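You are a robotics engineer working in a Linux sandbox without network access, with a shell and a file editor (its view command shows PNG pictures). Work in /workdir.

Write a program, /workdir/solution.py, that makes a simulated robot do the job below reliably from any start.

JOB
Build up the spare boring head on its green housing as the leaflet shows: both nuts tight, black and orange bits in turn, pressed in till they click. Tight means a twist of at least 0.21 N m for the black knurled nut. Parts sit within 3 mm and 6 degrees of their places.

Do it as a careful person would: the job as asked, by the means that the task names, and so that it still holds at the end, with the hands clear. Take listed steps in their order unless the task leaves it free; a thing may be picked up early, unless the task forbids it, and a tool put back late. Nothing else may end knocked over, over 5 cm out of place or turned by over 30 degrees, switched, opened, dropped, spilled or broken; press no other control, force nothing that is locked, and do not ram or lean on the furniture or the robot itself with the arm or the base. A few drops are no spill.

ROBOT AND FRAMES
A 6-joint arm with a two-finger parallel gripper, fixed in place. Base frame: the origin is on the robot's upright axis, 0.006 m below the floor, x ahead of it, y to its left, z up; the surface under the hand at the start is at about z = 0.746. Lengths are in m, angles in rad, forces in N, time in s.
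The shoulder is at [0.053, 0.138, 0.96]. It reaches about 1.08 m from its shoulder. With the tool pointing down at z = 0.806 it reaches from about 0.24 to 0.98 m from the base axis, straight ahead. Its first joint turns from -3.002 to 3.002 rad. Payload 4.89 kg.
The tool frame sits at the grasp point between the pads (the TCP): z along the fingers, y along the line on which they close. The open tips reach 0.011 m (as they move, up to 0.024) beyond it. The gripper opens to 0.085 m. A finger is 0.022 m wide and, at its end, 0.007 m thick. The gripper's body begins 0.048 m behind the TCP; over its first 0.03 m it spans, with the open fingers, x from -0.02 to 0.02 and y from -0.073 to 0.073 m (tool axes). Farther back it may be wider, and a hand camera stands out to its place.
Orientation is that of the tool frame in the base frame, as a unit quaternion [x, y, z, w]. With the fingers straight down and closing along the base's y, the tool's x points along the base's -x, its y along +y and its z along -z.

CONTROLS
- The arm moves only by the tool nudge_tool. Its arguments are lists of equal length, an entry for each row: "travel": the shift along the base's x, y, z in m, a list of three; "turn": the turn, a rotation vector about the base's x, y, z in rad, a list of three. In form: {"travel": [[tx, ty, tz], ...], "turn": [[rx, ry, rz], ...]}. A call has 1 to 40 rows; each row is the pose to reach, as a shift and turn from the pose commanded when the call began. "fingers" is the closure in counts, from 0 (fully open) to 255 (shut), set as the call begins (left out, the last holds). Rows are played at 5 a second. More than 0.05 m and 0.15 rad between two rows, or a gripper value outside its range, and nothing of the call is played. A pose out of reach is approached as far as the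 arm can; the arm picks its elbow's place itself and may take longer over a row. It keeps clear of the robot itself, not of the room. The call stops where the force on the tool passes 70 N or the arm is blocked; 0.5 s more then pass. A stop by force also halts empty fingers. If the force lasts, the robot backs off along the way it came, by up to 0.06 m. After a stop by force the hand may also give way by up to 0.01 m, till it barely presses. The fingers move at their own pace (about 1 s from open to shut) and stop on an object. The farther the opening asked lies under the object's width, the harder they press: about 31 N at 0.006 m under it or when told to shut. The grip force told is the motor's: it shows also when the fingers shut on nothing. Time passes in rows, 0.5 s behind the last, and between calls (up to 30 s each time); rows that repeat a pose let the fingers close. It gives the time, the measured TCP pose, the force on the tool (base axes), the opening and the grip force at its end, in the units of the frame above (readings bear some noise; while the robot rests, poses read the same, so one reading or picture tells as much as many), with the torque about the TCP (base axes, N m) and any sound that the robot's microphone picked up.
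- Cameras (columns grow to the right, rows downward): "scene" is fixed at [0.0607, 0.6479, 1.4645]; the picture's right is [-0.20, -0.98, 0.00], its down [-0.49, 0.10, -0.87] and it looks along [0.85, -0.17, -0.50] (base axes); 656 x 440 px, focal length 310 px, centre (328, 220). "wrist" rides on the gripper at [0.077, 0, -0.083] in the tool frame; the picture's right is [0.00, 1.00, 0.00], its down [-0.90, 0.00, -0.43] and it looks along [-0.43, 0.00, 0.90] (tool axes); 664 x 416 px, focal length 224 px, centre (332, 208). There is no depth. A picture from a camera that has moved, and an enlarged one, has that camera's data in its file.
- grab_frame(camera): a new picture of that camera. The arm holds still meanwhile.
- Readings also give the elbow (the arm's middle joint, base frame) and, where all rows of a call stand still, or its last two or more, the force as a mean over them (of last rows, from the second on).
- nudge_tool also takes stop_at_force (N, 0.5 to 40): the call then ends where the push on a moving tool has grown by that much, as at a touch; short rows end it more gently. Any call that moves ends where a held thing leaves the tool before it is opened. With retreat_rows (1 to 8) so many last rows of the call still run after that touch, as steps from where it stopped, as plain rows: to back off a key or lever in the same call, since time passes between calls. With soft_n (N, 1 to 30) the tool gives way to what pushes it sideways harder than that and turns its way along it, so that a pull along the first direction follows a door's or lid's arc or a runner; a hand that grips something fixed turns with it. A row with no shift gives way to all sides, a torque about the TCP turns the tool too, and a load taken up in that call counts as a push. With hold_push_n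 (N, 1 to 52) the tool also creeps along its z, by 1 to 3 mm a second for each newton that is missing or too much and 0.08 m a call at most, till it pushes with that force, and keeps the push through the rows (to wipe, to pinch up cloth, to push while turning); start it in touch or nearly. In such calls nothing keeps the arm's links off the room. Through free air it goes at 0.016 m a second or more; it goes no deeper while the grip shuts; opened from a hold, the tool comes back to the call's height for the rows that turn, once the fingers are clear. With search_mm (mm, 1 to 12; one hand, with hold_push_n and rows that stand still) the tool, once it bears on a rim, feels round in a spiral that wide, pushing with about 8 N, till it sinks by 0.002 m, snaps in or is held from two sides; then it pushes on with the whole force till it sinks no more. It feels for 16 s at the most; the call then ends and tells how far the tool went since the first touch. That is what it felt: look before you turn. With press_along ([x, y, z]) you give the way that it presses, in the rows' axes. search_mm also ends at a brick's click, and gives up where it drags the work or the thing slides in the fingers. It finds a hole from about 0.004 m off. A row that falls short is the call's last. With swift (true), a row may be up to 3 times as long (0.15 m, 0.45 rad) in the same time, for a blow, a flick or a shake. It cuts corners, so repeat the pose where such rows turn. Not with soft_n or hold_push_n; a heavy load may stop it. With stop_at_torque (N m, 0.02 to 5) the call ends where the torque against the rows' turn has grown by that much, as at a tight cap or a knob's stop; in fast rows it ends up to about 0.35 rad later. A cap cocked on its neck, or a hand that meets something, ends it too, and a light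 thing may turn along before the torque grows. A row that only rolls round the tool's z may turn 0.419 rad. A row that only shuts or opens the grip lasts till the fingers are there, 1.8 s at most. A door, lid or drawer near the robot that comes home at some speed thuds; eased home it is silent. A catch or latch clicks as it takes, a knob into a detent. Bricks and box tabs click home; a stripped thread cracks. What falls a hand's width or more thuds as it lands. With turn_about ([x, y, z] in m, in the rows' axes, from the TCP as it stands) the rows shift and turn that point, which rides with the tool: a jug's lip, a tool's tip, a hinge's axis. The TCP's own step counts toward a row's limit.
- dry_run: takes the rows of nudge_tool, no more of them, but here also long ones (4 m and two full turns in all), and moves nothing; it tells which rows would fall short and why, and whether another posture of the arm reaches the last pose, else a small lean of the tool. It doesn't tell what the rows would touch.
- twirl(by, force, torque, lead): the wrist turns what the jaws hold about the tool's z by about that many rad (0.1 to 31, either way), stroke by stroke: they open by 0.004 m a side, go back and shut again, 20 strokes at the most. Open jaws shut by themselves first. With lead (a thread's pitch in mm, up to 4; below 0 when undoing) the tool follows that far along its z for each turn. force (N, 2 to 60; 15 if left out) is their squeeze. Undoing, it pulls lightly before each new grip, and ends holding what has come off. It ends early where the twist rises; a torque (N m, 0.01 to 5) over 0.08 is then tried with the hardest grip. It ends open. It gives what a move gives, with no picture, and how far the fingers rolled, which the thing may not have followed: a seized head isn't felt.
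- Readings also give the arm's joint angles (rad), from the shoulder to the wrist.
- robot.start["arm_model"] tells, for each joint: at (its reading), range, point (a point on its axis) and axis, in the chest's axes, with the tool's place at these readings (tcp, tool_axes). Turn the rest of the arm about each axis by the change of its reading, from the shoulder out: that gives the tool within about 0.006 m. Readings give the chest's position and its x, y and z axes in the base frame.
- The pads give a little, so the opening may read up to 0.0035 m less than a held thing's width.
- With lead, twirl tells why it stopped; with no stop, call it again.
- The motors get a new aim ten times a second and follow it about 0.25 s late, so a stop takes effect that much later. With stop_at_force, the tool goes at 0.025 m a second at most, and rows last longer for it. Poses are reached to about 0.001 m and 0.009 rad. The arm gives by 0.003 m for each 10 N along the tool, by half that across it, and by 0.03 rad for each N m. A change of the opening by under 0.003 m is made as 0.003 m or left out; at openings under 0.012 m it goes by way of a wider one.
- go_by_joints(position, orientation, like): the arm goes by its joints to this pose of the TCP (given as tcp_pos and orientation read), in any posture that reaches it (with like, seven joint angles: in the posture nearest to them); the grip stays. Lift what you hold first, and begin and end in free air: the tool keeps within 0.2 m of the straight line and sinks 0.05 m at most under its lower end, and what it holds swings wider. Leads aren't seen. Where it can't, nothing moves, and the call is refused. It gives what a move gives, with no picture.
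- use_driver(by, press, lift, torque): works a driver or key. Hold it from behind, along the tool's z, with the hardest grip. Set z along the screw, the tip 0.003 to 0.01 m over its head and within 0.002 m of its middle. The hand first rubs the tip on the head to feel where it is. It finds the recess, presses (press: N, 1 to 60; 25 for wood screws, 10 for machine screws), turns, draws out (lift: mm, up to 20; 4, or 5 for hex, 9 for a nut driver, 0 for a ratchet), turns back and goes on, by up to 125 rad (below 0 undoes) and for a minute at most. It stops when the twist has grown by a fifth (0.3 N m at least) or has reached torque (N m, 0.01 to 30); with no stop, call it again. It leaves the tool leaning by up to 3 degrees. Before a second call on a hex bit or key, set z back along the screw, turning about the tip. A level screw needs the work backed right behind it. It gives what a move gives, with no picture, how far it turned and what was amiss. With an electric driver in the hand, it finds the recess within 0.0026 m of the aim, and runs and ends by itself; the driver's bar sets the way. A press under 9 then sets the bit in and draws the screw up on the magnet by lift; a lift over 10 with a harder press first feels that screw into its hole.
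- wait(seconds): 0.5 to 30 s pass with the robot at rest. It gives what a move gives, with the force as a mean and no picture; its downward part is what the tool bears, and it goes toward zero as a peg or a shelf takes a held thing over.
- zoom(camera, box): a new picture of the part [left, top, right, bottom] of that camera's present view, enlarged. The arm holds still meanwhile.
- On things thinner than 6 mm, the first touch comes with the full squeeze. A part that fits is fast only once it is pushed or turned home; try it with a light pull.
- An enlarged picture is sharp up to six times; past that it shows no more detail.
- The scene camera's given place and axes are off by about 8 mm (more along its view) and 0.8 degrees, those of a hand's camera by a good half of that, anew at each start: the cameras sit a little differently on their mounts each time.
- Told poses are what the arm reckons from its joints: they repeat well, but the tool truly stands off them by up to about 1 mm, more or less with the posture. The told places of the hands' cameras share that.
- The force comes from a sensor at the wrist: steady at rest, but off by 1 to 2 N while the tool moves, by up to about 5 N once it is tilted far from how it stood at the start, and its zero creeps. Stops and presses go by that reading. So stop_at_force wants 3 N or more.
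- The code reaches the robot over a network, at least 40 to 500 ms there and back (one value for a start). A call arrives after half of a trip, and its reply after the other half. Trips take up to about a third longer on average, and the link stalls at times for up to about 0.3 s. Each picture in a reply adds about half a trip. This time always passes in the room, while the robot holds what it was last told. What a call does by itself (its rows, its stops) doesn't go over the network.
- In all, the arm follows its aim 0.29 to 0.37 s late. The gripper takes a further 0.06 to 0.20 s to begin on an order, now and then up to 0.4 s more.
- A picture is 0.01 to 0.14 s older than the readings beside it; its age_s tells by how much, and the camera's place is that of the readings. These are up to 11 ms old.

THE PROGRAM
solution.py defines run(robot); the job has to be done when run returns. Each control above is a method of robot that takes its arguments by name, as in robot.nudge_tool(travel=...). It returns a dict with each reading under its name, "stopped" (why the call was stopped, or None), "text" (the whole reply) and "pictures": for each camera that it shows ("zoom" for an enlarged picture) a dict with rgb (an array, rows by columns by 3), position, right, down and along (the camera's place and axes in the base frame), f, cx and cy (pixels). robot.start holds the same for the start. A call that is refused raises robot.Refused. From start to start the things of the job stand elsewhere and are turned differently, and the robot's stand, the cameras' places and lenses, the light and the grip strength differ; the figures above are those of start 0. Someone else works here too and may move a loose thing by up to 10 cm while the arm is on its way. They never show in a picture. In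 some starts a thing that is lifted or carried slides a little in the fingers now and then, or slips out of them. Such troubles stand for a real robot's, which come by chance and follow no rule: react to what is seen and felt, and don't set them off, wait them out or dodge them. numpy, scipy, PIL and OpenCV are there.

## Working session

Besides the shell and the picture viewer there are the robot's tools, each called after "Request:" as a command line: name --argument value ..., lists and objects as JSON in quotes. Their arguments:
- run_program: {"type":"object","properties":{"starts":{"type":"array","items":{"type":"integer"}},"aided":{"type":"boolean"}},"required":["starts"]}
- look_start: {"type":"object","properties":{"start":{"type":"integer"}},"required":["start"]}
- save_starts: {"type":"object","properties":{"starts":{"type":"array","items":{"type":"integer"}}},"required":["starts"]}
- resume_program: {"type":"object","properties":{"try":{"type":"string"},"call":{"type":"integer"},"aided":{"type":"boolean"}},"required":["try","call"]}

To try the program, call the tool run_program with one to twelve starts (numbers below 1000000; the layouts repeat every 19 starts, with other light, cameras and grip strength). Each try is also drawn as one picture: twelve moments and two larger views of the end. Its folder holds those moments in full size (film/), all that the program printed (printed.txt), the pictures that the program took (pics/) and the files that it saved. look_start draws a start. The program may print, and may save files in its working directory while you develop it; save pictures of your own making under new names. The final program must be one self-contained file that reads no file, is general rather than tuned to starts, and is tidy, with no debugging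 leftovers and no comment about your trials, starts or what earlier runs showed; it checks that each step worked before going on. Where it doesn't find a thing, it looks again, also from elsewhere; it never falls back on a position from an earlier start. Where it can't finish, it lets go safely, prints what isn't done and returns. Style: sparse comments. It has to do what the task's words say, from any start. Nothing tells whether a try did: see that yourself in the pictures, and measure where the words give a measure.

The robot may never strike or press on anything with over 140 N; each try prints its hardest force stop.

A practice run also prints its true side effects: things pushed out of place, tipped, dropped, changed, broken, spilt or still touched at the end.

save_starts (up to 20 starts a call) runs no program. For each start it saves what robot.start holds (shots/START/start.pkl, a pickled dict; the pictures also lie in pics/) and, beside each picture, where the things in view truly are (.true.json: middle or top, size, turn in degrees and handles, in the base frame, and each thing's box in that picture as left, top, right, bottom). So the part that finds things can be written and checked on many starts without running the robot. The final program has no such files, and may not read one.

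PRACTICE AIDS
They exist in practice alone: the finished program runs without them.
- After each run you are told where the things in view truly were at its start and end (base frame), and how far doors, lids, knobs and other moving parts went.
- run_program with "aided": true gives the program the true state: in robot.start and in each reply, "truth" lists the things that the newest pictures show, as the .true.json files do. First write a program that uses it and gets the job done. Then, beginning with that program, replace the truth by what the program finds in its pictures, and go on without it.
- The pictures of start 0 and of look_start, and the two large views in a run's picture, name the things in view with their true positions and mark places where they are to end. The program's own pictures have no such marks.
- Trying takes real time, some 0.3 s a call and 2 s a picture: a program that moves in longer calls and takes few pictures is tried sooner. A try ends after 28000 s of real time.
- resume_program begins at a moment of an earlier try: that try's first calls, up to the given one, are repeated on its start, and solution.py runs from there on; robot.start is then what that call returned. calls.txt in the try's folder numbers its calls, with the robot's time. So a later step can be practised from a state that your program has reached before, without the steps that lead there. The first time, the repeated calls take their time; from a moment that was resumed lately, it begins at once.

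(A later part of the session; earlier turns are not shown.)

```bash
cd /workdir && cat src/35_fit.py src/40_arm.py src/45_world.py
```

```text
SLIDING = np.eye(6)[:2]
FREE = np.eye(6)


def seen_outline(shape, pose, view):
    """The outline's points, their pixels and the edges' normals in the picture."""
    points, tangents = shape.outline(pose.local(view.eye))
    points = pose.apply(points)
    pixels = view.project(points)
    along = unit(view.project(points + 1e-4 * tangents @ pose.R.T) - pixels)
    return points, pixels, along[:, ::-1] * (1, -1)


def match(shape, pose, views, grain=0.0003, shifts=np.zeros((1, 3))):
    """How well the outline lies on edges of the pictures (about 1 for a true pose), for each shift."""
    middle = pose.apply(shape.middle)
    total, seen = 0.0, 0.0
    for view in views:
        _, pixels, normals = seen_outline(shape, pose, view)
        nx, ny = normals.T
        centre = view.project(middle)
        growth = 1 / (1 + shifts @ view.axes[:, 2] * view.scale(middle) / view.f)
        moved = view.project(middle + shifts)[:, None] + (pixels - centre) * growth[:, None, None]
        free = view.read(view.free, moved)
        edges = view.read(view.edges(grain * view.scale(middle)), moved)
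        total += ((edges[..., 0] * (nx ** 2 - ny ** 2) + edges[..., 1] * 2 * nx * ny) * free).mean(1)
        seen += free.mean(1)
    return total / np.maximum(seen, 0.6) / shape.clarity


def tint(shape, pose, views):
    """The share of the part's skin that has its colour."""
    total, seen = 0.0, 1e-6
    for view in views:
        points = pose.apply(shape.skin(pose.local(view.eye)))
        free = view.shows(points)
        total, seen = total + view.sample(view.colours[shape.colour], points) @ free, seen + free.sum()
    return total / seen


def refine(shape, pose, views, freedom, reaches=(3, 2, 1.2, 0.8, 0.5, 0.5)):
    """Pulls the outline onto the nearest edges. The rows of freedom are the allowed shifts and turns."""
    steps = np.linspace(-1.5, 1.5, 25)
    twists = freedom * np.repeat([1, 1 / shape.size], 3)
    for reach in reaches:
        middle = pose.apply(shape.middle)
        rows, offsets, weights = [], [], []
        for view in views:
            points, pixels, normals = seen_outline(shape, pose, view)
            scale = view.scale(middle)
            half = max(reach * MM * scale, 2)
            profile = view.read(view.root, pixels[:, None] + normals[:, None] * steps[:, None] * half)
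            slope = ndimage.gaussian_filter1d(profile, max(1.0, 6 / half), axis=1, order=1)
            pull = (slope ** 2).sum(-1) * np.exp(-1.5 * steps ** 2) + 1e-9
            offsets.append(pull ** 2 @ steps / (pull ** 2).sum(1) * half / scale)
            weights.append(view.read(view.free, pixels) * pull.max(1) / (pull.max(1) + 0.01) * reach * MM * scale / half)
            moved = points + 1e-5 * (twists[:, None, :3] + np.cross(twists[:, None, 3:], points - middle))
            rows.append(((view.project(moved) - pixels) * normals).sum(-1).T / scale / 1e-5)
        rows, offsets, weights = map(np.concatenate, (rows, offsets, weights))
        change = np.zeros(len(twists))
        for tolerance in (1.0, 0.5, 0.3, 0.3):
            w = weights / (1 + ((offsets - rows @ change) / (tolerance * reach * MM)) ** 2)
            change = np.linalg.solve(rows.T * w @ rows + 0.02 * np.eye(len(twists)), rows.T @ (w * offsets))
        twist = change @ twists
        R = rot(twist[3:]) @ pose.R
        pose = Pose(middle + twist[:3] - R @ shape.middle, R)
    return pose


def lean_and_yaw(R):
    lean = swing(-UP, R[:, 2])
    upright = rot(-lean) @ R
    return lean, np.arctan2(-upright[1, 0], -upright[0, 0])


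class Arm:
    """Moves the tool in the bench frame and keeps track of the pose last commanded."""

    def __init__(self, robot):
        self.robot = robot
        self.frame = np.zeros(4)
        self.mount = np.zeros(6)
        self.heard = []
        self.take(robot.start, adopt=True)

    def take(self, reply, adopt):
        self.reply = reply
        if reply.get("heard"):
            self.heard.append(str(reply["heard"]))
        if adopt:
            self.aim = np.array(reply["tcp_pos"]), Rotation.from_quat(reply["orientation"]).as_matrix()

    def from_base(self, p, R=np.eye(3)):
        turn = spin(-self.frame[3])
        return Pose(turn @ (p - self.frame[:3]), turn @ R)

    def to_base(self, pose):
        turn = spin(self.frame[3])
        return turn @ pose.p + self.frame[:3], turn @ pose.R

    @property
    def pose(self):
        return self.from_base(*self.aim)

    @property
    def measured(self):
        return self.from_base(self.reply["tcp_pos"], Rotation.from_quat(self.reply["orientation"]).as_matrix())

    @property
    def force(self):
        return spin(-self.frame[3]) @ self.reply.get("mean force", self.reply["ft_force"])

    @property
    def width(self):
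        return self.reply["width"]

    @property
    def shoulder(self):
        return self.from_base(self.reply["chest position"] + 0.06 * EX).p

    def posture(self, pose):
        """Whether the pose is comfortably in reach, the last joint's angle, and points along the wrist."""
        z, shoulder = pose.R[:, 2], self.shoulder
        wrist = pose.p - 0.242 * z
        x, y, _ = wrist - shoulder
        pan = np.arctan2(y, x) - np.arcsin(0.134 / max(np.hypot(x, y), 0.134))
        side = np.array([-np.sin(pan), np.cos(pan), 0])
        link = unit(np.cross(z, side))
        knuckle = wrist - 0.1 * link
        forearm = knuckle - 0.134 * side
        roll = np.arctan2(link @ pose.R[:, 1], -link @ pose.R[:, 0])
        fine = 0.16 < np.linalg.norm(forearm - shoulder) < 0.803 and abs(z @ side) < 0.9 and abs(roll) < 2.9
        points = np.array([wrist, wrist - 0.05 * link, knuckle, knuckle - 0.067 * side, forearm])
        return fine and np.hypot(x, y) > 0.2, roll, points

    def path(self, start, goal, step=0.045):
        """Rows along a straight line, turning the way that keeps the last joint inside its range."""
        (lean0, yaw0), (lean1, yaw1) = lean_and_yaw(start.R), lean_and_yaw(goal.R)
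        wanted = self.posture(start)[1] - self.posture(goal)[1]
        turn = wanted + wrap(yaw1 - yaw0 - wanted)
        count = max(np.linalg.norm(goal.p - start.p) / step, (abs(turn) + np.linalg.norm(lean1 - lean0)) / 0.14, 1)
        return [Pose(start.p + f * (goal.p - start.p), rot(lean0 + f * (lean1 - lean0)) @ tool(yaw0 + f * turn))
                for f in np.linspace(0, 1, int(np.ceil(count)) + 1)[1:]]

    def rows(self, poses):
        placed = [self.to_base(pose) for pose in poses]
        return {"travel": [(p - self.aim[0]).tolist() for p, _ in placed],
                "turn": [rotvec(R @ self.aim[1].T).tolist() for _, R in placed]}

    def can_follow(self, poses):
        picked = np.unique(np.linspace(0, len(poses) - 1, 40).round().astype(int))
        try:
            return "would fall short" not in self.robot.dry_run(**self.rows([poses[i] for i in picked]))["text"]
        except self.robot.Refused:
            return False

    def play(self, poses, **options):
        """True if every row was reached."""
        for k in range(0, len(poses), 22):
            chunk = poses[k:k + 22]
            reply = self.robot.nudge_tool(**self.rows(chunk), **options)
            ended = bool(reply["stopped"]) or any(key.startswith("out of reach") for key in reply)
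            self.aim = self.to_base(chunk[-1])
            self.take(reply, adopt=ended or "hold_push_n" in options or "soft_n" in options)
            if ended:
                return False
        return True

    def go(self, goal, step=0.045, hold=0, **options):
        return self.play(self.path(self.pose, goal, step) + [goal] * hold, **options)

    def shift(self, by, **options):
        return self.go(self.pose.shifted(by), **options)

    def set_fingers(self, width):
        counts = int(np.clip(round(255 * (1 - width / FULLY_OPEN)), 0, 255))
        for _ in range(3):
            before = self.width
            self.play([self.pose] * 3, fingers=counts)
            if abs(self.width - width) < 0.002 or abs(self.width - before) < 0.001 or self.reply["grasp_force"] > 15:
                break

    def view(self, camera="wrist", box=None):
        reply = self.robot.zoom(camera=camera, box=box) if box else self.robot.grab_frame(camera=camera)
        picture = next(iter(reply["pictures"].values()))
        if camera == "scene":
            return View(picture, self.frame)
        return View(picture, self.frame, self.mount).hide_fingers(self.measured, self.width)

    def close_up(self, target, radius):
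        """An enlarged wrist picture that shows this much round the target."""
        self.play([self.pose])
        start = self.robot.start
        home = Pose(np.array(start["tcp_pos"]), Rotation.from_quat(start["orientation"]).as_matrix())
        lens = View(start["pictures"]["wrist"], np.zeros(4), self.mount)
        target = home.apply(self.measured.local(target))
        size = np.array(lens.rgb.shape[1::-1])
        half = size / 2 * np.clip(2 * radius * lens.scale(target) / size[1], 1 / 5, 1)
        middle = np.clip(lens.project(target), half, size - half)
        return self.view(box=[int(round(c)) for c in (*(middle - half), *(middle + half))])


@dataclass(eq=False)
class Part:
    shape: object
    pose: Pose
    fitted: bool = False

    @property
    def middle(self):
        return self.pose.apply(self.shape.middle)


class World:
    """What is known to stand on the bench."""
    SLOPE = np.array([0, np.cos(1.1), np.sin(1.1)])

    def __init__(self):
        self.parts = []
        self.leaflet = Pose(np.array([0, 0.17, 0]))

    def distance(self, points, without=(), limit=0.03):
        """The distance of each point from the nearest thing, up to the limit."""
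        flat = points.reshape(-1, 3)
        sheet = self.leaflet.local(flat)
        leaflet = np.max([abs(sheet[:, 0]) - 0.215, sheet @ np.cross(EX, self.SLOPE), sheet[:, 2] - 0.27], 0)
        backdrop = np.minimum(0.42 - flat[:, 1], np.maximum(flat[:, 0] + 0.53, 0.19 - flat[:, 1]))
        nearest = np.minimum(np.minimum(backdrop, leaflet), limit)
        low = np.flatnonzero(flat[:, 2] < 0.15 + limit)
        if len(low):
            near = flat[low]
            least, most = near.min(0) - limit, near.max(0) + limit
            found = [nearest[low]]
            found += [box_distance(near, *block)
                      for block in BLOCKS[np.all((BLOCKS[:, 0] < most) & (BLOCKS[:, 1] > least), 1)]]
            found += [part.shape.distance(part.pose.local(near)) for part in self.parts
                      if part not in without and box_distance(part.middle, least, most) < 1.2 * part.shape.size]
            nearest[low] = np.min(found, 0)
        return nearest.reshape(points.shape[:-1])

    def has_room(self, shape, pose):
        points = pose.apply(shape.cloud)
        return (points[:, 2].min() > -0.003 and np.percentile(self.distance(points), 35) > -0.002
                and self.distance(pose.apply(shape.core)).min() > -0.001)

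    def find_leaflet(self, views):
        """Finds the foot of the leaflet by the step from the grey bench to its warm white."""
        foot = span(0.2, 0.025)[:, None] * EX
        side = np.arange(0.01, 0.1, 0.02)[:, None] * self.SLOPE
        edge = np.concatenate([foot, side - 0.21 * EX, side + 0.21 * EX])
        inward = np.concatenate([self.SLOPE + 0 * foot, EX + 0 * side, -EX + 0 * side]) * 0.003
        places = grid(span(0.18, 0.005), span(0.09, 0.003) + 0.21).reshape(-1, 1, 3)
        views = [view for view in views if view.shows(places).mean() > 0.3]
        best = -np.inf
        for yaw in span(0.3, 0.015):
            R, score = spin(yaw), 0.0
            for view in views:
                paper = view.chroma[..., 0] - view.chroma[..., 1] + 0.3 * cv2.dilate(view.grey, None)
                inside, outside = (places + (edge + k * inward) @ R.T for k in (1, -1))
                step = np.clip(view.sample(paper, inside) - view.sample(paper, outside), -0.12, 0.12)
                score += (step * view.shows(inside) * view.shows(outside)).sum(1)
            if np.max(score) > best:
                best, self.leaflet = np.max(score), Pose(places[np.argmax(score), 0], R)

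    def spots(self, colour, views, count):
        """Places in free space at which the pictures agree on a patch of this colour."""
        low, high = WORK_AREA
        points = grid(np.arange(low[0], high[0], 0.004), np.arange(low[1], high[1], 0.004), (0.014, 0.03, 0.05, 0.07))
        total, seen = np.zeros((2,) + points.shape[:3])
        for view in views:
            scale = view.f / view.eye[2]
            unexplained = view.colours[colour].copy()
            view.blank(unexplained, self.leaflet.apply(np.array(
                [x * EX + s * self.SLOPE for x in (-0.21, 0.21) for s in (0.035, 0.2)])))
            for part in self.parts:
                for patch in part.shape.patches:
                    view.blank(unexplained, part.pose.apply(patch))
            patch = blur(unexplained, 0.006 * scale) - 0.7 * blur(unexplained, 0.016 * scale)
            free = view.shows(points)
            total += np.sqrt(np.clip(view.sample(patch, points), 0, None)) * free
            seen += free
        value = total / (seen + 0.3) * (seen > 1)
        value[value > 0.15] *= self.distance(points[value > 0.15]) > 0.005
        level, value = value.argmax(2), value.max(2)
        i, j = np.nonzero((value == ndimage.maximum_filter(value, 7)) & (value > 0.15))
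        return points[i, j, level[i, j]][np.argsort(-value[i, j])[:count]]


def best_views(views, point, count=4):
    showing = [view for view in views if view.shows(point + ring(4) * 0.012).all()]
    return sorted(showing, key=lambda view: -view.scale(point))[:count]


def rate(shape, pose, views):
    """The match of the outline, cut down where a part that isn't bare metal lacks its colour."""
    colour = 1 if shape in (SPINDLE, COVER) else min(0.3 + 1.5 * tint(shape, pose, views), 1)
    return match(shape, pose, views, 0.0005 if shape is SPINDLE else 0.0003)[0] * colour


def fit_standing(shape, views, foot, reach, R=np.eye(3)):
    shifts = grid(span(reach, 0.002), span(reach, 0.002)).reshape(-1, 3)
    pose = Pose(foot + shifts[match(shape, Pose(foot, R), views, 0.0008, shifts).argmax()], R)
    pose = refine(shape, pose, views, FREE[[0, 1, 5]] if shape is COVER else SLIDING, (2, 1.2, 0.8, 0.5))
    return rate(shape, pose, views), pose


def fit_anyhow(shape, views, spot, world):
    """Tries the part in every direction round the spot."""
    shifts = grid(span(0.0105, 0.0035), span(0.0105, 0.0035), span(0.016, 0.008)).reshape(-1, 3)
    guesses = []
    for R in shape.attitudes:
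        pose = Pose(spot - R @ shape.middle, R)
        pose = pose.shifted(UP * max(0.016 - pose.apply(shape.cloud)[:, 2].min(), 0))
        scores = match(shape, pose, views, 0.0017, shifts)
        guesses.append((scores.max(), pose.shifted(shifts[scores.argmax()])))
    fits = [polish(shape, refine(shape, pose, views, FREE, (4, 3, 3, 2, 2, 1.2)), views)
            for _, pose in sorted(guesses, key=first)[-8:]]
    return max(((score * world.has_room(shape, pose), pose) for score, pose in fits), key=first)


def polish(shape, pose, views):
    """Frees a nearly right pose from highlights, which pull harder than a faint outline."""
    shifts = grid(span(0.0032, 0.0008), span(0.0032, 0.0008), span(0.0045, 0.0015)).reshape(-1, 3)
    for _ in range(2):
        pose = pose.shifted(shifts[match(shape, pose, views, shifts=shifts).argmax()])
        pose = refine(shape, pose, views, FREE, (0.8, 0.8, 0.5, 0.5))
    return rate(shape, pose, views), pose
```

```bash
cd /workdir && cat src/50_hand.py src/60_eyes.py
```

```text
def crowding(clearance):
    return np.inf if clearance < 0.001 else 1.5 * max(1 - clearance / 0.009, 0) ** 2


def round_grasps(shape, pose):
    """Ways to take a turned part across its gripped cylinder: (cost, hand pose)."""
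    axis = pose.R[:, 2]
    part = Pose(pose.p, spin(np.arctan2(axis[1], axis[0])) @ rot(EY * pose.tilt))
    line = np.arange(*shape.grip[1:], MM)[:, None] * UP
    tip = tip_length(shape.width)
    shut_hand = hand_cloud(round(shape.width / MM) + 3)
    for lean in span(np.pi, np.pi / 24)[1:]:
        corner = 0.011 * (abs(np.cos(lean)) + abs(np.sin(lean)))
        usual = np.interp(abs(lean), (1.0, 2.1), (shape.tips + corner, shape.grip[2] - 0.002 - corner))
        for deeper, outward in product((0, 0.003, 0.006, -0.004, -0.008), (0, 0.003, 0.006, 0.009)):
            R = tool(0, lean)
            hand = Pose(UP * (usual - deeper) + EX * np.sign(lean) * outward + R[:, 2] * (0.011 - tip), R)
            x, _, z = hand.local(line).T
            contact = np.sum((abs(x) < 0.011) & (z < tip) & (z > tip - 0.037))
            if contact < 5 or shape.distance(hand.apply(shut_hand)).min() < 0.001:
                continue
            cost = lean ** 2 + 0.25 * (abs(lean) > shape.lean) + 15 * (abs(deeper) + outward) + 2 / min(contact, 16)
            for yaw in span(np.pi, np.pi / 18)[1:]:
                placed = part @ Pose(np.zeros(3), spin(yaw)) @ hand
                slant = np.pi - placed.tilt
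                if slant < MOST_SLANT:
                    yield cost + slant ** 2 + 2 * placed.R[2, 1] ** 2, placed


def cover_grasps(pose):
    for along, tips, yaw in product(span(0.04, 0.01), (0.003, 0.005), (0, np.pi)):
        hand = Pose(EX * along + UP * (tips + tip_length(COVER.width)), tool(yaw))
        yield 15 * abs(along) + 50 * tips, pose @ hand


class Hand:
    """Carries parts about without touching anything else."""

    def __init__(self, arm, world):
        self.arm, self.world = arm, world
        self.load = None
        self.grip = self.seen_grip = self.opening = None

    def cloud(self, opening=None):
        points = hand_cloud(round((opening or self.arm.width) / MM))
        return np.concatenate([points, self.grip.apply(self.load.cloud)]) if self.load and not opening else points

    def clearance(self, poses, opening=None, without=()):
        """With an opening given, only the bare hand counts."""
        cloud = self.cloud(opening)
        points = np.array([pose.apply(cloud) for pose in poses])
        wrist = np.array([self.arm.posture(pose)[2] for pose in poses])
        return min(self.world.distance(points, without).min(), 6 * (points[..., 2].min() - 0.001),
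                   min(self.world.distance(wrist, limit=0.1).min(), wrist[..., 2].min()) - WRIST_RADIUS)

    def raised(self, pose, floor, opening=None):
        return pose.shifted(UP * max(floor - pose.apply(self.cloud(opening))[:, 2].min(), 0))

    def travel(self, goal):
        """Up, across and down to the goal; False if there is no clear way."""
        arm = self.arm
        for detour, floor in product((0, 0.4), (TRAVEL_FLOOR, 0.1, 0.12, 0.16, 0.2, 0.28)):
            stops = [arm.pose, self.raised(arm.pose, floor), self.raised(goal, floor), goal]
            across = arm.path(*stops[1:3], step=0.015)
            if detour:
                halfway = across[len(across) // 2]
                stops.insert(2, halfway.shifted(detour * at_height(RAILS - halfway.p, 0)))
                across = arm.path(*stops[1:3], step=0.015) + arm.path(*stops[2:4], step=0.015)
            if min(self.clearance(across[k:k + 4]) for k in range(0, len(across), 4)) < 0.008:
                continue
            legs = [arm.path(a, b, 0.03 if self.load else 0.045) for a, b in zip(stops, stops[1:])
                    if not (np.allclose(a.p, b.p) and np.allclose(a.R, b.R))]
            if not legs or arm.can_follow(sum(legs, [])):
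                for leg in legs:
                    self.follow(leg)
                return True
        return False

    def follow(self, poses, **options):
        if not self.arm.play(poses, **options):
            self.check_load()
            raise Mishap("the arm was stopped on its way")

    def rise(self, floor=TRAVEL_FLOOR):
        self.arm.go(self.raised(self.arm.pose, floor), step=0.03)

    def choose(self, options, width, without=(), accept=lambda pose: True):
        """The cheapest of the (cost, hand pose) options that is clear and in reach, with an opening for it."""
        best = np.inf, None, None
        roll_now = self.arm.posture(self.arm.pose)[1]
        for cost, pose in sorted(options, key=first):
            if cost >= best[0]:
                break
            fine, roll, _ = self.arm.posture(pose)
            above = pose.shifted(UP * 0.085)
            if not (fine and self.arm.posture(above)[0]):
                continue
            cost += 0.01 * abs(roll - roll_now) + 0.03 * max(abs(roll) - 1.7, 0)
            for extra, spare in ((0, 0.012), (0.15, 0.006)):
                if cost + extra < best[0]:
                    total = cost + extra + crowding(self.clearance([pose], width + spare, without))
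                    way_in = [pose.shifted(UP * z) for z in (0.008, 0.016, 0.028, 0.045)]
                    if total < best[0] and self.clearance(way_in, width + spare) > 0.001 and accept(pose):
                        best = total, pose, width + spare
        return best[1:]

    def plan_grasp(self, part):
        options = cover_grasps(part.pose) if part.shape is COVER else round_grasps(part.shape, part.pose)
        return self.choose(options, part.shape.width, without=[part])

    def plan_put(self, places, accept=lambda pose: True):
        """A hand pose that puts the load at one of the places, turned any way about the upright."""
        yaws = (0, np.pi) if self.load is COVER else span(np.pi, np.pi / 12)[1:]
        options = [(0.03 * k, Pose(place.p, spin(yaw) @ place.R) @ self.grip.inverse())
                   for k, place in enumerate(places) for yaw in yaws]
        return self.choose(options, self.load.width, accept=accept)

    def take(self, part, grasp):
        shape, arm = part.shape, self.arm
        self.steady(Pose(at_height(grasp.p, arm.pose.p[2]), grasp.R), 0.0008)
        self.world.parts.remove(part)
        self.follow(arm.path(arm.pose, arm.pose.shifted(UP * (grasp.p[2] - arm.pose.p[2])), 0.01), stop_at_force=8)
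        arm.set_fingers(0)
        grip = arm.measured.inverse() @ part.pose
        axis = grip.R[:, 2]
        R = rot(EY * np.arctan2(axis[0], axis[2]))
        held = UP * shape.grip[1:].mean()
        self.load, self.grip = shape, Pose(grip.apply(held) * (1, 0, 1) - R @ held, R)
        self.check_load()
        self.seen_grip = self.sight_load(self.grip, search=False)[1]

    def check_load(self):
        if self.load:
            self.arm.play([self.arm.pose] * 2)
            if not -0.0045 < self.arm.width - self.load.width < 0.0025:
                raise Mishap(f"the {self.load.name} isn't properly in the fingers")

    def sight_load(self, grip, search):
        """Fits the load between the pads, where it can only slide and pivot; gives the gain in fit too."""
        shape, hand = self.load, self.arm.measured
        x, y, z = hand.R.T
        freedom = np.array([[*x, 0, 0, 0], [*y, 0, 0, 0], [*z, 0, 0, 0], [0, 0, 0, *y]])
        expected = hand @ grip
        middle = expected.apply(shape.middle)
        views = [self.arm.close_up(middle, min(shape.size + 0.012, 0.075))]
        guesses = []
        if search:
            shifts = grid(span(0.009, 0.001), [0], span(0.014, 0.002) + 0.008).reshape(-1, 3) @ hand.R.T
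            for angle in span(0.7, 0.07):
                R = rot(y * angle) @ expected.R
                pose = Pose(middle - R @ shape.middle, R)
                scores = match(shape, pose, views, 0.0005, shifts)
                guesses.append((scores.max(), pose.shifted(shifts[scores.argmax()])))
        poses = [expected] + [pose for _, pose in sorted(guesses, key=first)[-4:]]
        poses = [refine(shape, pose, views, freedom, (1.2, 0.8, 0.8, 0.5, 0.5, 0.5)) for pose in poses]
        score, pose = max(((match(shape, pose, views)[0], pose) for pose in poses), key=first)
        return score - match(shape, expected, views)[0], hand.inverse() @ pose

    def load_has_slid(self):
        self.check_load()
        gain, seen = self.sight_load(self.seen_grip, search=True)
        if gain < 0.12:
            return False
        self.grip, self.seen_grip = seen @ self.seen_grip.inverse() @ self.grip, seen
        return True

    @property
    def lean(self):
        return np.pi - self.grip.tilt

    def steady(self, goal, tolerance=0.0004):
        """Small orders get lost in the joints, so the goal is approached afresh until it is met."""
        for k in range(6):
            self.follow(self.arm.path(self.arm.pose, goal.shifted(UP * 0.0012 * (k % 2)), 0.01))
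            if flat_distance(self.arm.measured.p, goal.p) < tolerance:
                break

    def bring(self, places, entry, accept=lambda pose: True):
        """Carries the load to just over where it first meets its place; gives the hand's final pose."""
        for _ in range(4):
            goal, self.opening = self.plan_put(places, accept)
            if goal is None:
                return None
            over = goal.shifted(UP * (entry + 0.022))
            if np.linalg.norm(over.p - self.arm.pose.p) < 0.02 and np.allclose(over.R, self.arm.pose.R, atol=0.15):
                self.follow(self.arm.path(self.arm.pose, over, 0.01))
            elif not self.travel(over):
                return None
            if not self.load_has_slid():
                self.steady(goal.shifted(UP * (entry + 0.005)))
                return goal
        return None

    def lower(self, goal, force=6):
        """Goes straight down till the load bears; gives the height left over the goal."""
        arm = self.arm
        arm.shift(UP * (goal.p[2] - 0.001 - force / 2000 - arm.pose.p[2]), step=0.004, stop_at_force=force)
        self.check_load()
        return arm.measured.p[2] - goal.p[2]

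    def insert(self, goal, short=0.0025):
        """Lowers the load into its place, feeling round for the way in where it sticks."""
        arm = self.arm
        for width in (2, 4, 6):
            if self.lower(goal) < short:
                return True
            arm.play([arm.pose] * 2, hold_push_n=8, search_mm=width, press_along=[0, 0, -1])
            arm.shift(UP * 0.001)
        return self.lower(goal) < short

    def release(self):
        """Lets go of the load where it is."""
        part = Part(self.load, self.arm.measured @ self.grip)
        self.arm.set_fingers(self.opening)
        self.load = None
        self.world.parts.append(part)
        return part

    def free_spots(self):
        spots = grid(np.arange(-0.4, 0.31, 0.025), np.arange(-0.15, 0.17, 0.025)).reshape(-1, 3)
        room = self.world.distance(spots + UP * 0.008, limit=0.065)
        cost = (-10 * room + flat_distance(spots, self.arm.pose.p)
                + 5 * np.clip(abs(flat_distance(spots, self.arm.shoulder) - 0.62) - 0.16, 0, None))
        return spots[room > 0.03][np.argsort(cost[room > 0.03])[:15]]

    def park(self):
        """Sets the load down so that it can be taken better: upright if the hand can slant so far, else lying."""
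        shape, goal = self.load, None
        if shape is COVER:
            goal = self.bring([Pose(RAILS)], 0)
        elif self.lean < MOST_SLANT and shape in (NUT, BUSH):
            goal = self.bring([Pose(spot) for spot in self.free_spots()], 0)
        elif self.lean < MOST_SLANT:
            feet = [foot for foot in RACK_FEET if self.world.distance(foot + UP * 0.04) > 0.018
                    and self.arm.posture(Pose(foot + UP * 0.16, tool(np.pi / 2)))[0]]
            feet.sort(key=lambda foot: flat_distance(foot, self.arm.pose.p))
            goal = self.bring([Pose(foot) for foot in feet], 0.018)
            if goal and not self.insert(goal):
                goal = None
        if goal is None and shape is not COVER:
            level = np.ptp(shape.cloud[:, 0]) / 2 + 0.006
            lying = [Pose(at_height(spot, level), rot(EY * np.pi / 2) @ spin(turn))
                     for spot in self.free_spots() for turn in (0, np.pi)]
            goal = self.bring(lying, 0, self.can_be_righted) or self.bring(lying, 0)
        if goal is None:
            raise GiveUp(f"there is no place to set the {shape.name} down")
        self.lower(goal.shifted(-UP * 0.008), force=4)
        part = self.release()
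        self.rise()
        return part

    def can_be_righted(self, hand):
        pose = hand @ self.grip
        grasp, _ = self.plan_grasp(Part(self.load, pose))
        return grasp is not None and -grasp.R[:, 2] @ pose.R[:, 2] > np.cos(MOST_SLANT - 0.1)


class Eyes:
    """Finds the fixture and keeps the stock of parts up to date."""

    def __init__(self, arm, world, hand):
        self.arm, self.world, self.hand = arm, world, hand

    def look(self, target, radius, distance, yaw=np.pi / 2, pitch=0.0, ahead=0.01):
        """A picture of the target from as near the wanted direction as the arm manages."""
        if self.arm.width < 0.08:
            self.arm.set_fingers(FULLY_OPEN)
        changes = product(span(2.8, 0.35), span(0.75, 0.15))
        for turn, nod in sorted(changes, key=lambda change: 0.6 * abs(change[0]) + abs(change[1])):
            R = tool(yaw + turn, pitch + nod)
            pose = self.hand.raised(Pose(target - R @ (ahead, 0, distance), R), TRAVEL_FLOOR)
            if self.arm.posture(pose)[0] and self.hand.clearance([pose]) > 0.012 and self.hand.travel(pose):
                return self.arm.close_up(target, radius)
        return None

    def locate_fixture(self):
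        arm = self.arm
        all_round = span(np.pi, 0.052)
        for shift in ((0, 0, 0.1), (-0.1, 0.15, 0), (0.1, -0.3, 0), (0, 0.15, 0)):
            score, frame = find_fixture(arm.view("scene"), all_round)
            if score < 0.45:
                score, frame = find_fixture(arm.view(), all_round)
            if score > 0.45:
                break
            arm.shift(np.array(shift))
        else:
            raise GiveUp("the green housing wasn't found")
        arm.frame = frame
        arm.go(Pose(np.array([0, -0.04, 0.3]), tool(np.pi / 2)), fingers=0)
        _, arm.frame = find_fixture(arm.view().place(np.zeros(4), arm.mount), frame[3] + span(0.16, 0.02))

    def calibrate(self):
        """Sees the bores from all round, to fix both the bench frame and the camera's seat on the hand."""
        arm, sightings = self.arm, []

        def misfit(x):
            errors = [(view.place(x[:4], x[4:]).on_level(pixels, holes[:, 2]) - holes)[:, :2].ravel() / MM
                      for view, holes, pixels in sightings]
            return np.concatenate(errors + [15 * x[4:], [15 * (x[2] - ROUGH_BENCH_Z)]])

        def sight(view, shifts, yaws):
            rims = [fit_hole(view, guess, BORE_RADIUS) for guess in match_holes(view, BORES, BORE_RADIUS, shifts, yaws)]
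            found = [k for k, rim in enumerate(rims) if rim is not None]
            if len(found) >= 3:
                sightings.append((view, BORES[found], view.project(np.array([rims[k] for k in found]))))
                x = least_squares(misfit, np.r_[arm.frame, arm.mount], loss="soft_l1", f_scale=0.3, x_scale=MM).x
                arm.frame, arm.mount = x[:4], x[4:]

        far = grid(span(0.04, 0.002), span(0.03, 0.002), span(0.04, 0.008)), span(0.06, 0.02)
        near = grid(span(0.012, 0.001), span(0.012, 0.001)), [0]
        sight(arm.close_up(BORES[2], 0.09), *far)
        for along, yaw, pitch, distance, ahead in CALIBRATION_LOOKS:
            view = self.look(BORES[2] + EX * along, 0.075, distance, np.radians(yaw), pitch, ahead)
            if view:
                sight(view, *(near if sightings else far))
        if len(sightings) < 6 or np.median(abs(misfit(np.r_[arm.frame, arm.mount]))) > 0.35:
            raise GiveUp("the housing's bores couldn't be measured")

    def survey(self, targets):
        views = [self.look(np.array([x, y, 0]), 0.195, 0.26, ahead=0.04) for x, y, *_ in targets]
        return [view for view in views if view]

    def missing(self, shape):
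        return STOCK[shape] - sum(part.shape is shape for part in self.world.parts)

    def admit(self, shape, fits):
        for score, pose in sorted(fits, key=first, reverse=True):
            if score > SURE and self.missing(shape) and self.world.has_room(shape, pose):
                self.world.parts.append(Part(shape, pose))

    def take_stock(self, views):
        """Forgets loose parts that the pictures no longer show, and notes those that stand upright."""
        world = self.world
        for part in [part for part in world.parts if not part.fitted]:
            near = best_views(views, part.middle)
            if len(near) > 1 and rate(part.shape, refine(part.shape, part.pose, near, SLIDING, (1, 1)), near) < 0.55:
                world.parts.remove(part)
        for shape in filter(self.missing, STOCK):
            feet = [RAILS] if shape is COVER else [] if shape in (NUT, BUSH) else list(RACK_FEET)
            reaches = [0.002] * len(feet)
            if shape in (SPINDLE, NUT, BUSH):
                feet += [at_height(spot, 0) for spot in world.spots(shape.colour, views, 35)]
            sights = [best_views(views, foot + shape.middle) for foot in feet]
            self.admit(shape, [fit_standing(shape, near, foot, reach)
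                               for foot, near, reach in zip(feet, sights, reaches + [0.012] * 35) if len(near) > 1])

    def inspect(self, shape, middle):
        """Fits a part that may lie in any way, from close pictures round it; gives a score and its pose."""
        outward = np.arctan2(*(middle - self.arm.shoulder)[1::-1])
        views = [self.look(middle, shape.size * 0.7 + 0.035, 0.1 + shape.size / 2, outward + turn, -0.1)
                 for turn in (-1.5, 0, 1.5)]
        views = [view for view in views if view]
        if len(views) < 2:
            return 0, None
        score, pose = fit_anyhow(shape, views, middle, self.world)
        if pose.tilt < 0.1 and abs(pose.p[2]) < 0.0025 and shape is not COVER:
            return fit_standing(shape, views, at_height(pose.p, 0), 0.002)
        return score, pose

    def hunt(self, shape, views):
        """Looks for parts that have fallen over or lie on something."""
        sights = [(spot, best_views(views, spot, 3)) for spot in self.world.spots(shape.colour, views, 10)]
        fits = [fit_anyhow(shape, near, spot, self.world) for spot, near in sights if len(near) > 1]
        for score, pose in sorted(fits, key=first, reverse=True)[:3]:
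            if score > 0.45 and self.missing(shape) and self.world.has_room(shape, pose):
                self.admit(shape, [self.inspect(shape, pose.apply(shape.middle))])

    def search(self, views):
        self.take_stock(views)
        for shape in filter(self.missing, STOCK):
            self.hunt(shape, views)

    def search_near(self, place):
        targets = [np.clip(place[:2] + offset, (-0.36, -0.1), (0.3, 0.16))
                   for offset in ((-0.09, -0.04), (0, 0.07), (0.09, -0.04))]
        self.search(self.survey(targets))
        if any(map(self.missing, STOCK)):
            self.search(self.survey(SURVEY))

    def heights(self, seats):
        """For each seat, the pose of the part that stands in it or just over it, or None."""
        poses = []
        for group in [[seat] for seat in seats] if seats[0].shape is NUT else [seats]:
            middles = np.array([seat.foot + seat.shape.middle for seat in group])
            radius = 0.4 * np.ptp(middles[:, 0]) + 0.7 * group[0].shape.size + 0.015
            views = [self.look(middles.mean(0), radius, 0.13, yaw, -0.3) for yaw in (1.1, 2.04)]
            views = [view for view in views if view]
            for seat in group:
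                shifts = grid(span(0.001, 0.0005), span(0.001, 0.0005), np.arange(-0.003, 0.04, 0.0005)).reshape(-1, 3)
                pose = Pose(seat.foot + shifts[match(seat.shape, Pose(seat.foot), views, shifts=shifts).argmax()])
                pose = refine(seat.shape, pose, views, FREE if seat.shape is COVER else FREE[:3], (0.8, 0.5, 0.5))
                poses.append(pose if rate(seat.shape, pose, views) > 0.5 else None)
        return poses
```

```bash
cd /workdir && cat src/70_job.py dev/rec.py dev/trace.py dev/build.py dev/replay.py
```

```text
@dataclass(eq=False)
class Seat:
    """The place of a part's foot, and how far over it the part first meets something on its way in."""
    shape: object
    foot: np.ndarray
    entry: float
    part: Part = None
    done: bool = False


class Job:
    def __init__(self, robot):
        self.arm, self.world = Arm(robot), World()
        self.hand = Hand(self.arm, self.world)
        self.eyes = Eyes(self.arm, self.world, self.hand)
        self.steps = [
            [Seat(SPINDLE, at_height(bore, 0.020), 0.018) for bore in BORES[::-1]],
            [Seat(COVER, UP * 0.052, 0.038)],
            [Seat(NUT, at_height(stud, 0.062), 0.012) for stud in STUDS],
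            [Seat(BUSH, at_height(bore, 0.053), 0.037) for bore in BORES],
            [Seat((BLACK_BIT, ORANGE_BIT)[k % 2], at_height(bore, 0.072), 0.018) for k, bore in enumerate(BORES)]]

    def build(self):
        self.eyes.locate_fixture()
        self.eyes.calibrate()
        views = self.eyes.survey(SURVEY)
        self.world.find_leaflet(views)
        self.eyes.search(views)
        for seats in self.steps:
            self.fill(seats)

    def fill(self, seats):
        for _ in range(len(seats) + 10):
            seat = next((seat for seat in seats if not seat.done), None)
            try:
                if seat:
                    self.install(seat)
                elif self.review(seats):
                    return
            except Mishap as mishap:
                print(f"Trying again: {mishap}.")
                self.recover(seats)
        raise GiveUp("too many attempts went wrong")

    def recover(self, seats):
        place = self.arm.pose.p
        self.let_go()
        if any(flat_distance(place, seat.foot) < 0.04 for seat in seats):
            self.review(seats)
        if any(map(self.eyes.missing, STOCK)):
            self.eyes.search_near(place)

    def let_go(self):
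        """Empties the hand without dropping anything, and lifts it clear."""
        arm, hand = self.arm, self.hand
        if hand.load and arm.width > 0.004 and (arm.measured @ hand.grip).p[2] > 0.03:
            hand.park()
        arm.set_fingers(min(max(arm.width, 0.02) + 0.008, FULLY_OPEN))
        hand.load = None
        hand.rise(0.1)

    def review(self, seats):
        """Looks whether the parts sit in their seats; True if all are done."""
        for seat, pose in zip(seats, self.eyes.heights(seats)):
            if seat.part in self.world.parts:
                self.world.parts.remove(seat.part)
            seat.part = Part(seat.shape, pose, fitted=True) if pose and self.eyes.missing(seat.shape) else None
            if seat.part:
                self.world.parts.append(seat.part)
            home = bool(seat.part) and abs(pose.apply(seat.shape.cloud) - seat.shape.cloud - seat.foot).max() < 0.0025
            seat.done = home and (seat.done or seat.shape in (SPINDLE, COVER, BUSH))
        return all(seat.done for seat in seats)

    def install(self, seat):
        hand = self.hand
        self.arm.heard.clear()
        if seat.shape in (SPINDLE, COVER, BUSH) or not seat.part:
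            goal = self.fetch(seat)
            if not hand.insert(goal, seat.shape.loose):
                raise Mishap(f"the {seat.shape.name} didn't go in")
        if seat.shape is NUT:
            self.tighten(seat)
        elif seat.shape in (BLACK_BIT, ORANGE_BIT):
            self.press_home(seat)
        else:
            self.leave(seat)
        seat.part.pose, seat.done = Pose(seat.foot), True
        hand.rise(seat.foot[2] + seat.shape.height + 0.01)

    def leave(self, seat):
        seat.part = self.hand.release()
        seat.part.fitted = True

    def fetch(self, seat):
        """Brings a part to its seat, setting it down and taking it anew until the grip suits."""
        part, seat.part = seat.part or self.next_loose(seat.shape), None
        for _ in range(5):
            self.pick(part)
            goal = self.hand.lean < seat.shape.lean + 0.03 and self.hand.bring([Pose(seat.foot)], seat.entry)
            if goal:
                return goal
            part = self.hand.park()
        raise Mishap(f"the {seat.shape.name} couldn't be gripped in a useful way")

    def next_loose(self, shape):
        for offset in ((0, 0), (0.05, 0.04), None):
            loose = [part for part in self.world.parts if part.shape is shape and not part.fitted]
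            plans = [(part, *self.hand.plan_grasp(part)) for part in loose]
            rooms = [(min(self.hand.clearance([grasp], opening, [part]), 0.009) + 0.001 * part.pose.tilt
                      - 0.001 * flat_distance(part.middle, self.arm.shoulder), part)
                     for part, grasp, opening in plans if grasp]
            if rooms:
                return max(rooms, key=first)[1]
            if offset:
                self.eyes.search(self.eyes.survey(np.add(SURVEY, offset)))
        raise GiveUp(f"no {shape.name} was found where the hand can take it")

    def pick(self, part):
        arm, hand, shape = self.arm, self.hand, part.shape
        standing = part.pose.tilt < 0.06
        if standing:
            level = min((0, RACK_FEET[0, 2], RAILS[2]), key=lambda z: abs(z - part.pose.p[2]))
            foot = at_height(part.middle, level if abs(level - part.pose.p[2]) < 0.0025 else part.pose.p[2])
            part.pose = Pose(foot, spin(np.arctan2(part.pose.R[1, 0], part.pose.R[0, 0])))
        else:
            self.world.parts.remove(part)
            score, part.pose = self.eyes.inspect(shape, part.middle)
            if score < 0.6:
                raise Mishap(f"the {shape.name} is no longer where it was")
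            self.world.parts.append(part)
        for _ in range(3):
            grasp, hand.opening = hand.plan_grasp(part)
            if grasp is None:
                break
            arm.set_fingers(hand.opening)
            top = part.pose.apply(shape.cloud)[:, 2].max()
            if not hand.travel(hand.raised(grasp, max(top + 0.02, TRAVEL_FLOOR))):
                break
            views, before = [arm.close_up(part.middle, min(shape.size + 0.025, 0.1))], part.pose
            score, part.pose = (fit_standing(shape, views, before.p, 0.008, before.R) if standing
                                else (rate(shape, before, views) + 0.15, before))
            if score < 0.55:
                self.world.parts.remove(part)
                raise Mishap(f"the {shape.name} is no longer where it was")
            if flat_distance(part.pose.p, before.p) < 0.0025:
                return hand.take(part, part.pose @ before.inverse() @ grasp)
        self.world.parts.remove(part)
        raise Mishap(f"the hand can't get at the {shape.name}")

    def straddle(self, seat, tips, opening):
        """Brings the empty fingers down either side of a part that stands in its seat."""
        arm, hand = self.arm, self.hand
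        options = [(0, Pose(at_height(seat.foot, tips + tip_length(opening)), tool(yaw))) for yaw in (0, np.pi)]
        goal, _ = hand.choose(options, seat.shape.width, without=[seat.part])
        arm.set_fingers(opening)
        if goal is None or not hand.travel(goal.shifted(UP * 0.045)):
            raise GiveUp(f"the hand can't get at the {seat.shape.name}")
        hand.follow(arm.path(arm.pose, goal, 0.01), stop_at_force=8)

    def tighten(self, seat):
        arm, hand = self.arm, self.hand
        lowest = seat.foot[2] + 0.008
        if hand.load:
            seat.part, hand.load = Part(NUT, arm.measured @ hand.grip, fitted=True), None
            self.world.parts.append(seat.part)
        else:
            self.straddle(seat, lowest + 0.002, 0.04)
        for turn in (6, 20, 20, 20, 20, 20):
            arm.take(arm.robot.twirl(by=turn, lead=1.5, torque=NUT_TWIST), adopt=True)
            stopped = arm.reply["stopped"]
            arm.go(Pose(at_height(seat.foot, lowest + 0.002 + tip_length(NUT.width)), tool(lean_and_yaw(arm.pose.R)[1])))
            if stopped and self.bears_twist():
                return
        raise Mishap("the nut didn't come tight")

    def bears_twist(self):
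        """Grips the nut hard and turns slowly; True if the twist that is asked for comes about."""
        arm = self.arm
        roll = arm.posture(arm.pose)[1]
        arm.go(Pose(arm.pose.p, spin(max(roll - 2, 0)) @ arm.pose.R))
        arm.set_fingers(0)
        start = arm.pose
        free = arm.play([Pose(start.p, spin(-0.03 * k) @ start.R) for k in range(1, 21)], stop_at_torque=NUT_TWIST)
        arm.set_fingers(0.038)
        return not free

    def press_home(self, seat):
        """Presses a bit in till it clicks: by its collar first, then with the fingertips on its shoulder."""
        arm, hand = self.arm, self.hand
        if hand.load:
            hand.lower(Pose(seat.foot) @ hand.grip.inverse(), force=18)
            self.leave(seat)
        for force in (30, 40, 50):
            if any(sound in heard for heard in arm.heard for sound in ("snap", "click")):
                return
            self.straddle(seat, seat.foot[2] + 0.046, 0.02)
            arm.set_fingers(0)
            arm.play([arm.pose] * 12, hold_push_n=force)
            arm.set_fingers(0.02)
        if arm.measured.p[2] - tip_length(0.006) > seat.foot[2] + 0.038:
            raise Mishap("the bit didn't click in")

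    def withdraw(self):
        self.let_go()
        self.hand.rise(0.18)
        self.hand.travel(Pose(np.array([0, -0.1, 0.28]), tool(np.pi / 2)))


def run(robot):
    job = Job(robot)
    try:
        job.build()
    except (GiveUp, Mishap, robot.Refused) as reason:
        print(f"Stopping: {reason}.")
    try:
        job.withdraw()
    except (GiveUp, Mishap, robot.Refused) as reason:
        print(f"The hand couldn't be cleared: {reason}.")
    left = Counter(seat.shape.name for seats in job.steps for seat in seats if not seat.done)
    print("Not fitted: " + ", ".join(f"{count} x {name}" for name, count in left.items()) if left
          else "The boring head is built up.")
# ---- development only ----
import pickle as _pickle, traceback as _tb, time as _time, os as _os
REPLAY = None
class Recorder:
    def __init__(s, robot, replay=None):
        s._r = robot; s.Refused = robot.Refused; s.start = robot.start; s.events = []; s.queue = []; s.t = 0
        if replay:
            ev = load_events(replay[0]); s.start = ev[0][2]; s.queue = [e for e in ev[1:] if e[0] != 'note'][:replay[1]]
        s.events.append(('start', {}, s._pack(s.start)))
    def _pack(s, r):
        r = dict(r)
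        r['pictures'] = {k: dict(p, rgb=cv2.imencode('.png', p['rgb'], [cv2.IMWRITE_PNG_COMPRESSION, 1])[1]) for k, p in (r.get('pictures') or {}).items()}
        return r
    def note(s, tag, **kw): s.events.append(('note', tag, kw))
    def __getattr__(s, name):
        def call(**kw):
            if s.queue:
                n, k, r = s.queue.pop(0)
                assert n == name, ('replay diverged', len(s.events), n, name)
                if 'travel' in k and (len(k['travel']) != len(kw['travel']) or not np.allclose(k['travel'], kw['travel'], atol=1e-3)): print('replay differs at', s.n())
            else:
                r = getattr(s._r, name)(**kw)
            s.events.append((name, kw, s._pack(r))); s.t = r.get('time', s.t)
            if r.get('truth'): s.truth = r['truth']
            if r.get('heard'): dbg('HEARD', r['heard'])
            if r.get('stopped') and 'as much as was asked' not in r['stopped']: dbg('STOPPED', r['stopped'][:150])
            for k in r:
                if k.startswith('out of reach'): dbg('SHORT', k, r[k])
            return r
        return call
    def n(s): return sum(e[0] != 'note' for e in s.events) - 1
def load_events(path):
    ev = _pickle.load(open(path, 'rb'))
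    for e in ev:
        if e[0] != 'note':
            for p in e[2]['pictures'].values(): p['rgb'] = cv2.imdecode(p['rgb'], cv2.IMREAD_COLOR)
    return ev
_REC = None
def _f(x):
    if isinstance(x, Pose): return '(%s ax %s)' % (np.round(x.p * 1000, 1), np.round(x.R[:, 2], 3))
    if isinstance(x, (float, np.floating, np.ndarray)): return str(np.round(x, 4))
    return str(x)
_LOG = []
def dbg(*a):
    _LOG.append('[%d %.0fs] ' % (_REC.n(), _REC.t) + ' '.join(_f(x) for x in a))
    if _os.environ.get('OFFLINE'): print(_LOG[-1])
_run = run
def run(robot):
    global _REC
    np.set_printoptions(suppress=True, linewidth=200)
    _REC = Recorder(robot, REPLAY)
    t0 = _time.process_time()
    try:
        _run(_REC)
    except Exception:
        print(_tb.format_exc()[-1500:])
    finally:
        print('calls', _REC.n(), 'time', _REC.t, 'cpu', round(_time.process_time() - t0))
        if not _os.environ.get('OFFLINE'):
            _pickle.dump(_REC.events, open('events.pkl', 'wb')); open('dbg.txt', 'w').write('\n'.join(_LOG) + '\n')
def _trace(cls, name, show=None, pre=None):
    f = getattr(cls, name)
    def g(self, *a, **k):
        if pre: dbg('>', name, *pre(self, *a, **k))
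        r = f(self, *a, **k)
        if show: dbg(name, *show(self, r, *a, **k))
        return r
    setattr(cls, name, g)
def _hp(p):
    if p is None: return 'None'
    l, y = lean_and_yaw(p.R)
    return '(%s yaw %.0f slant %.0f)' % (np.round(p.p * 1000, 1), np.degrees(y), np.degrees(np.linalg.norm(l)))
def _stock(e): return [{s.name: e.missing(s) for s in STOCK if e.missing(s)}]
def _cal(s, r): _REC.note('cal', frame=s.arm.frame, mount=s.arm.mount); return s.arm.frame, s.arm.mount * 1000
_trace(Eyes, 'calibrate', _cal)
_trace(Eyes, 'take_stock', lambda s, r, v: ['missing'] + _stock(s))
_trace(Eyes, 'inspect', lambda s, r, sh, m: (sh.name, m, *r))
_trace(Eyes, 'heights', lambda s, r, seats: [None if p is None else np.round((p.p - q.foot) * 1000, 1) for p, q in zip(r, seats)] + [np.round(_RATES[-len(seats):], 2)])
_trace(Job, 'pick', pre=lambda s, p: (p.shape.name, p.pose))
_trace(Hand, 'take', lambda s, r, p, g: (round(_RATES[-1], 2), p.pose, _hp(g), 'clear', round(s.clearance([g], s.opening) * 1000, 1), 'w', s.arm.width, 'grip', s.grip, 'seen', s.seen_grip))
def _sl(s, r, grip, search):
    _REC.note('load', shape=s.load.name, grip=tuple(s.grip), seen=tuple(grip), search=search, hand=tuple(s.arm.measured), width=s.arm.width)
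    return (round(r[0], 2), 'moved', np.round((r[1].apply(s.load.middle) - grip.apply(s.load.middle)) * 1000, 1), round(np.degrees(rotvec(r[1].R @ grip.R.T)[1]), 1), 'SLID' * int(search and r[0] >= .12))
_trace(Hand, 'sight_load', _sl)
_trace(Hand, 'bring', lambda s, r, *a: (_hp(r), None if r is None else np.round((s.arm.measured.p - r.p) * 1000, 1)))
_trace(Hand, 'lower', lambda s, r, g, force=6: (force, np.round((s.arm.measured.p - g.p) * 1000, 1), np.round(s.arm.force, 1)))
_trace(Hand, 'park', lambda s, r: (r.pose,))
_trace(Job, 'bears_twist', lambda s, r: (r, [(e[2]['ft_torque'][2], e[2]['joint angles'][-1]) for e in _REC.events[-4:] if e[0] != 'note']))
_trace(Job, 'recover', pre=lambda s, seats: ('MISHAP', __import__('sys').exc_info()[1], _hp(s.arm.pose), s.arm.width))
_RATES = []
_rate = rate
def rate(*a):
    _RATES.append(float(_rate(*a))); return _RATES[-1]
import glob,sys
s=''.join(open(f).read() for f in sorted(glob.glob('/workdir/src/*.py')))
open('/workdir/dev/sol.py','w').write(s)
if len(sys.argv)>1:
    for f in sys.argv[1:]:
        if f!='final': s+='\n\n'+open(f).read()
    open('/workdir/solution.py','w').write(s)
import sys,os
os.environ['OFFLINE']='1'
sys.path.insert(0,'/workdir')
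import solution
class R:
    class Refused(Exception): pass
    start=None
solution.REPLAY=(sys.argv[1]+'/events.pkl',int(sys.argv[2]) if len(sys.argv)>2 else 10**9)
solution.run(R())
```

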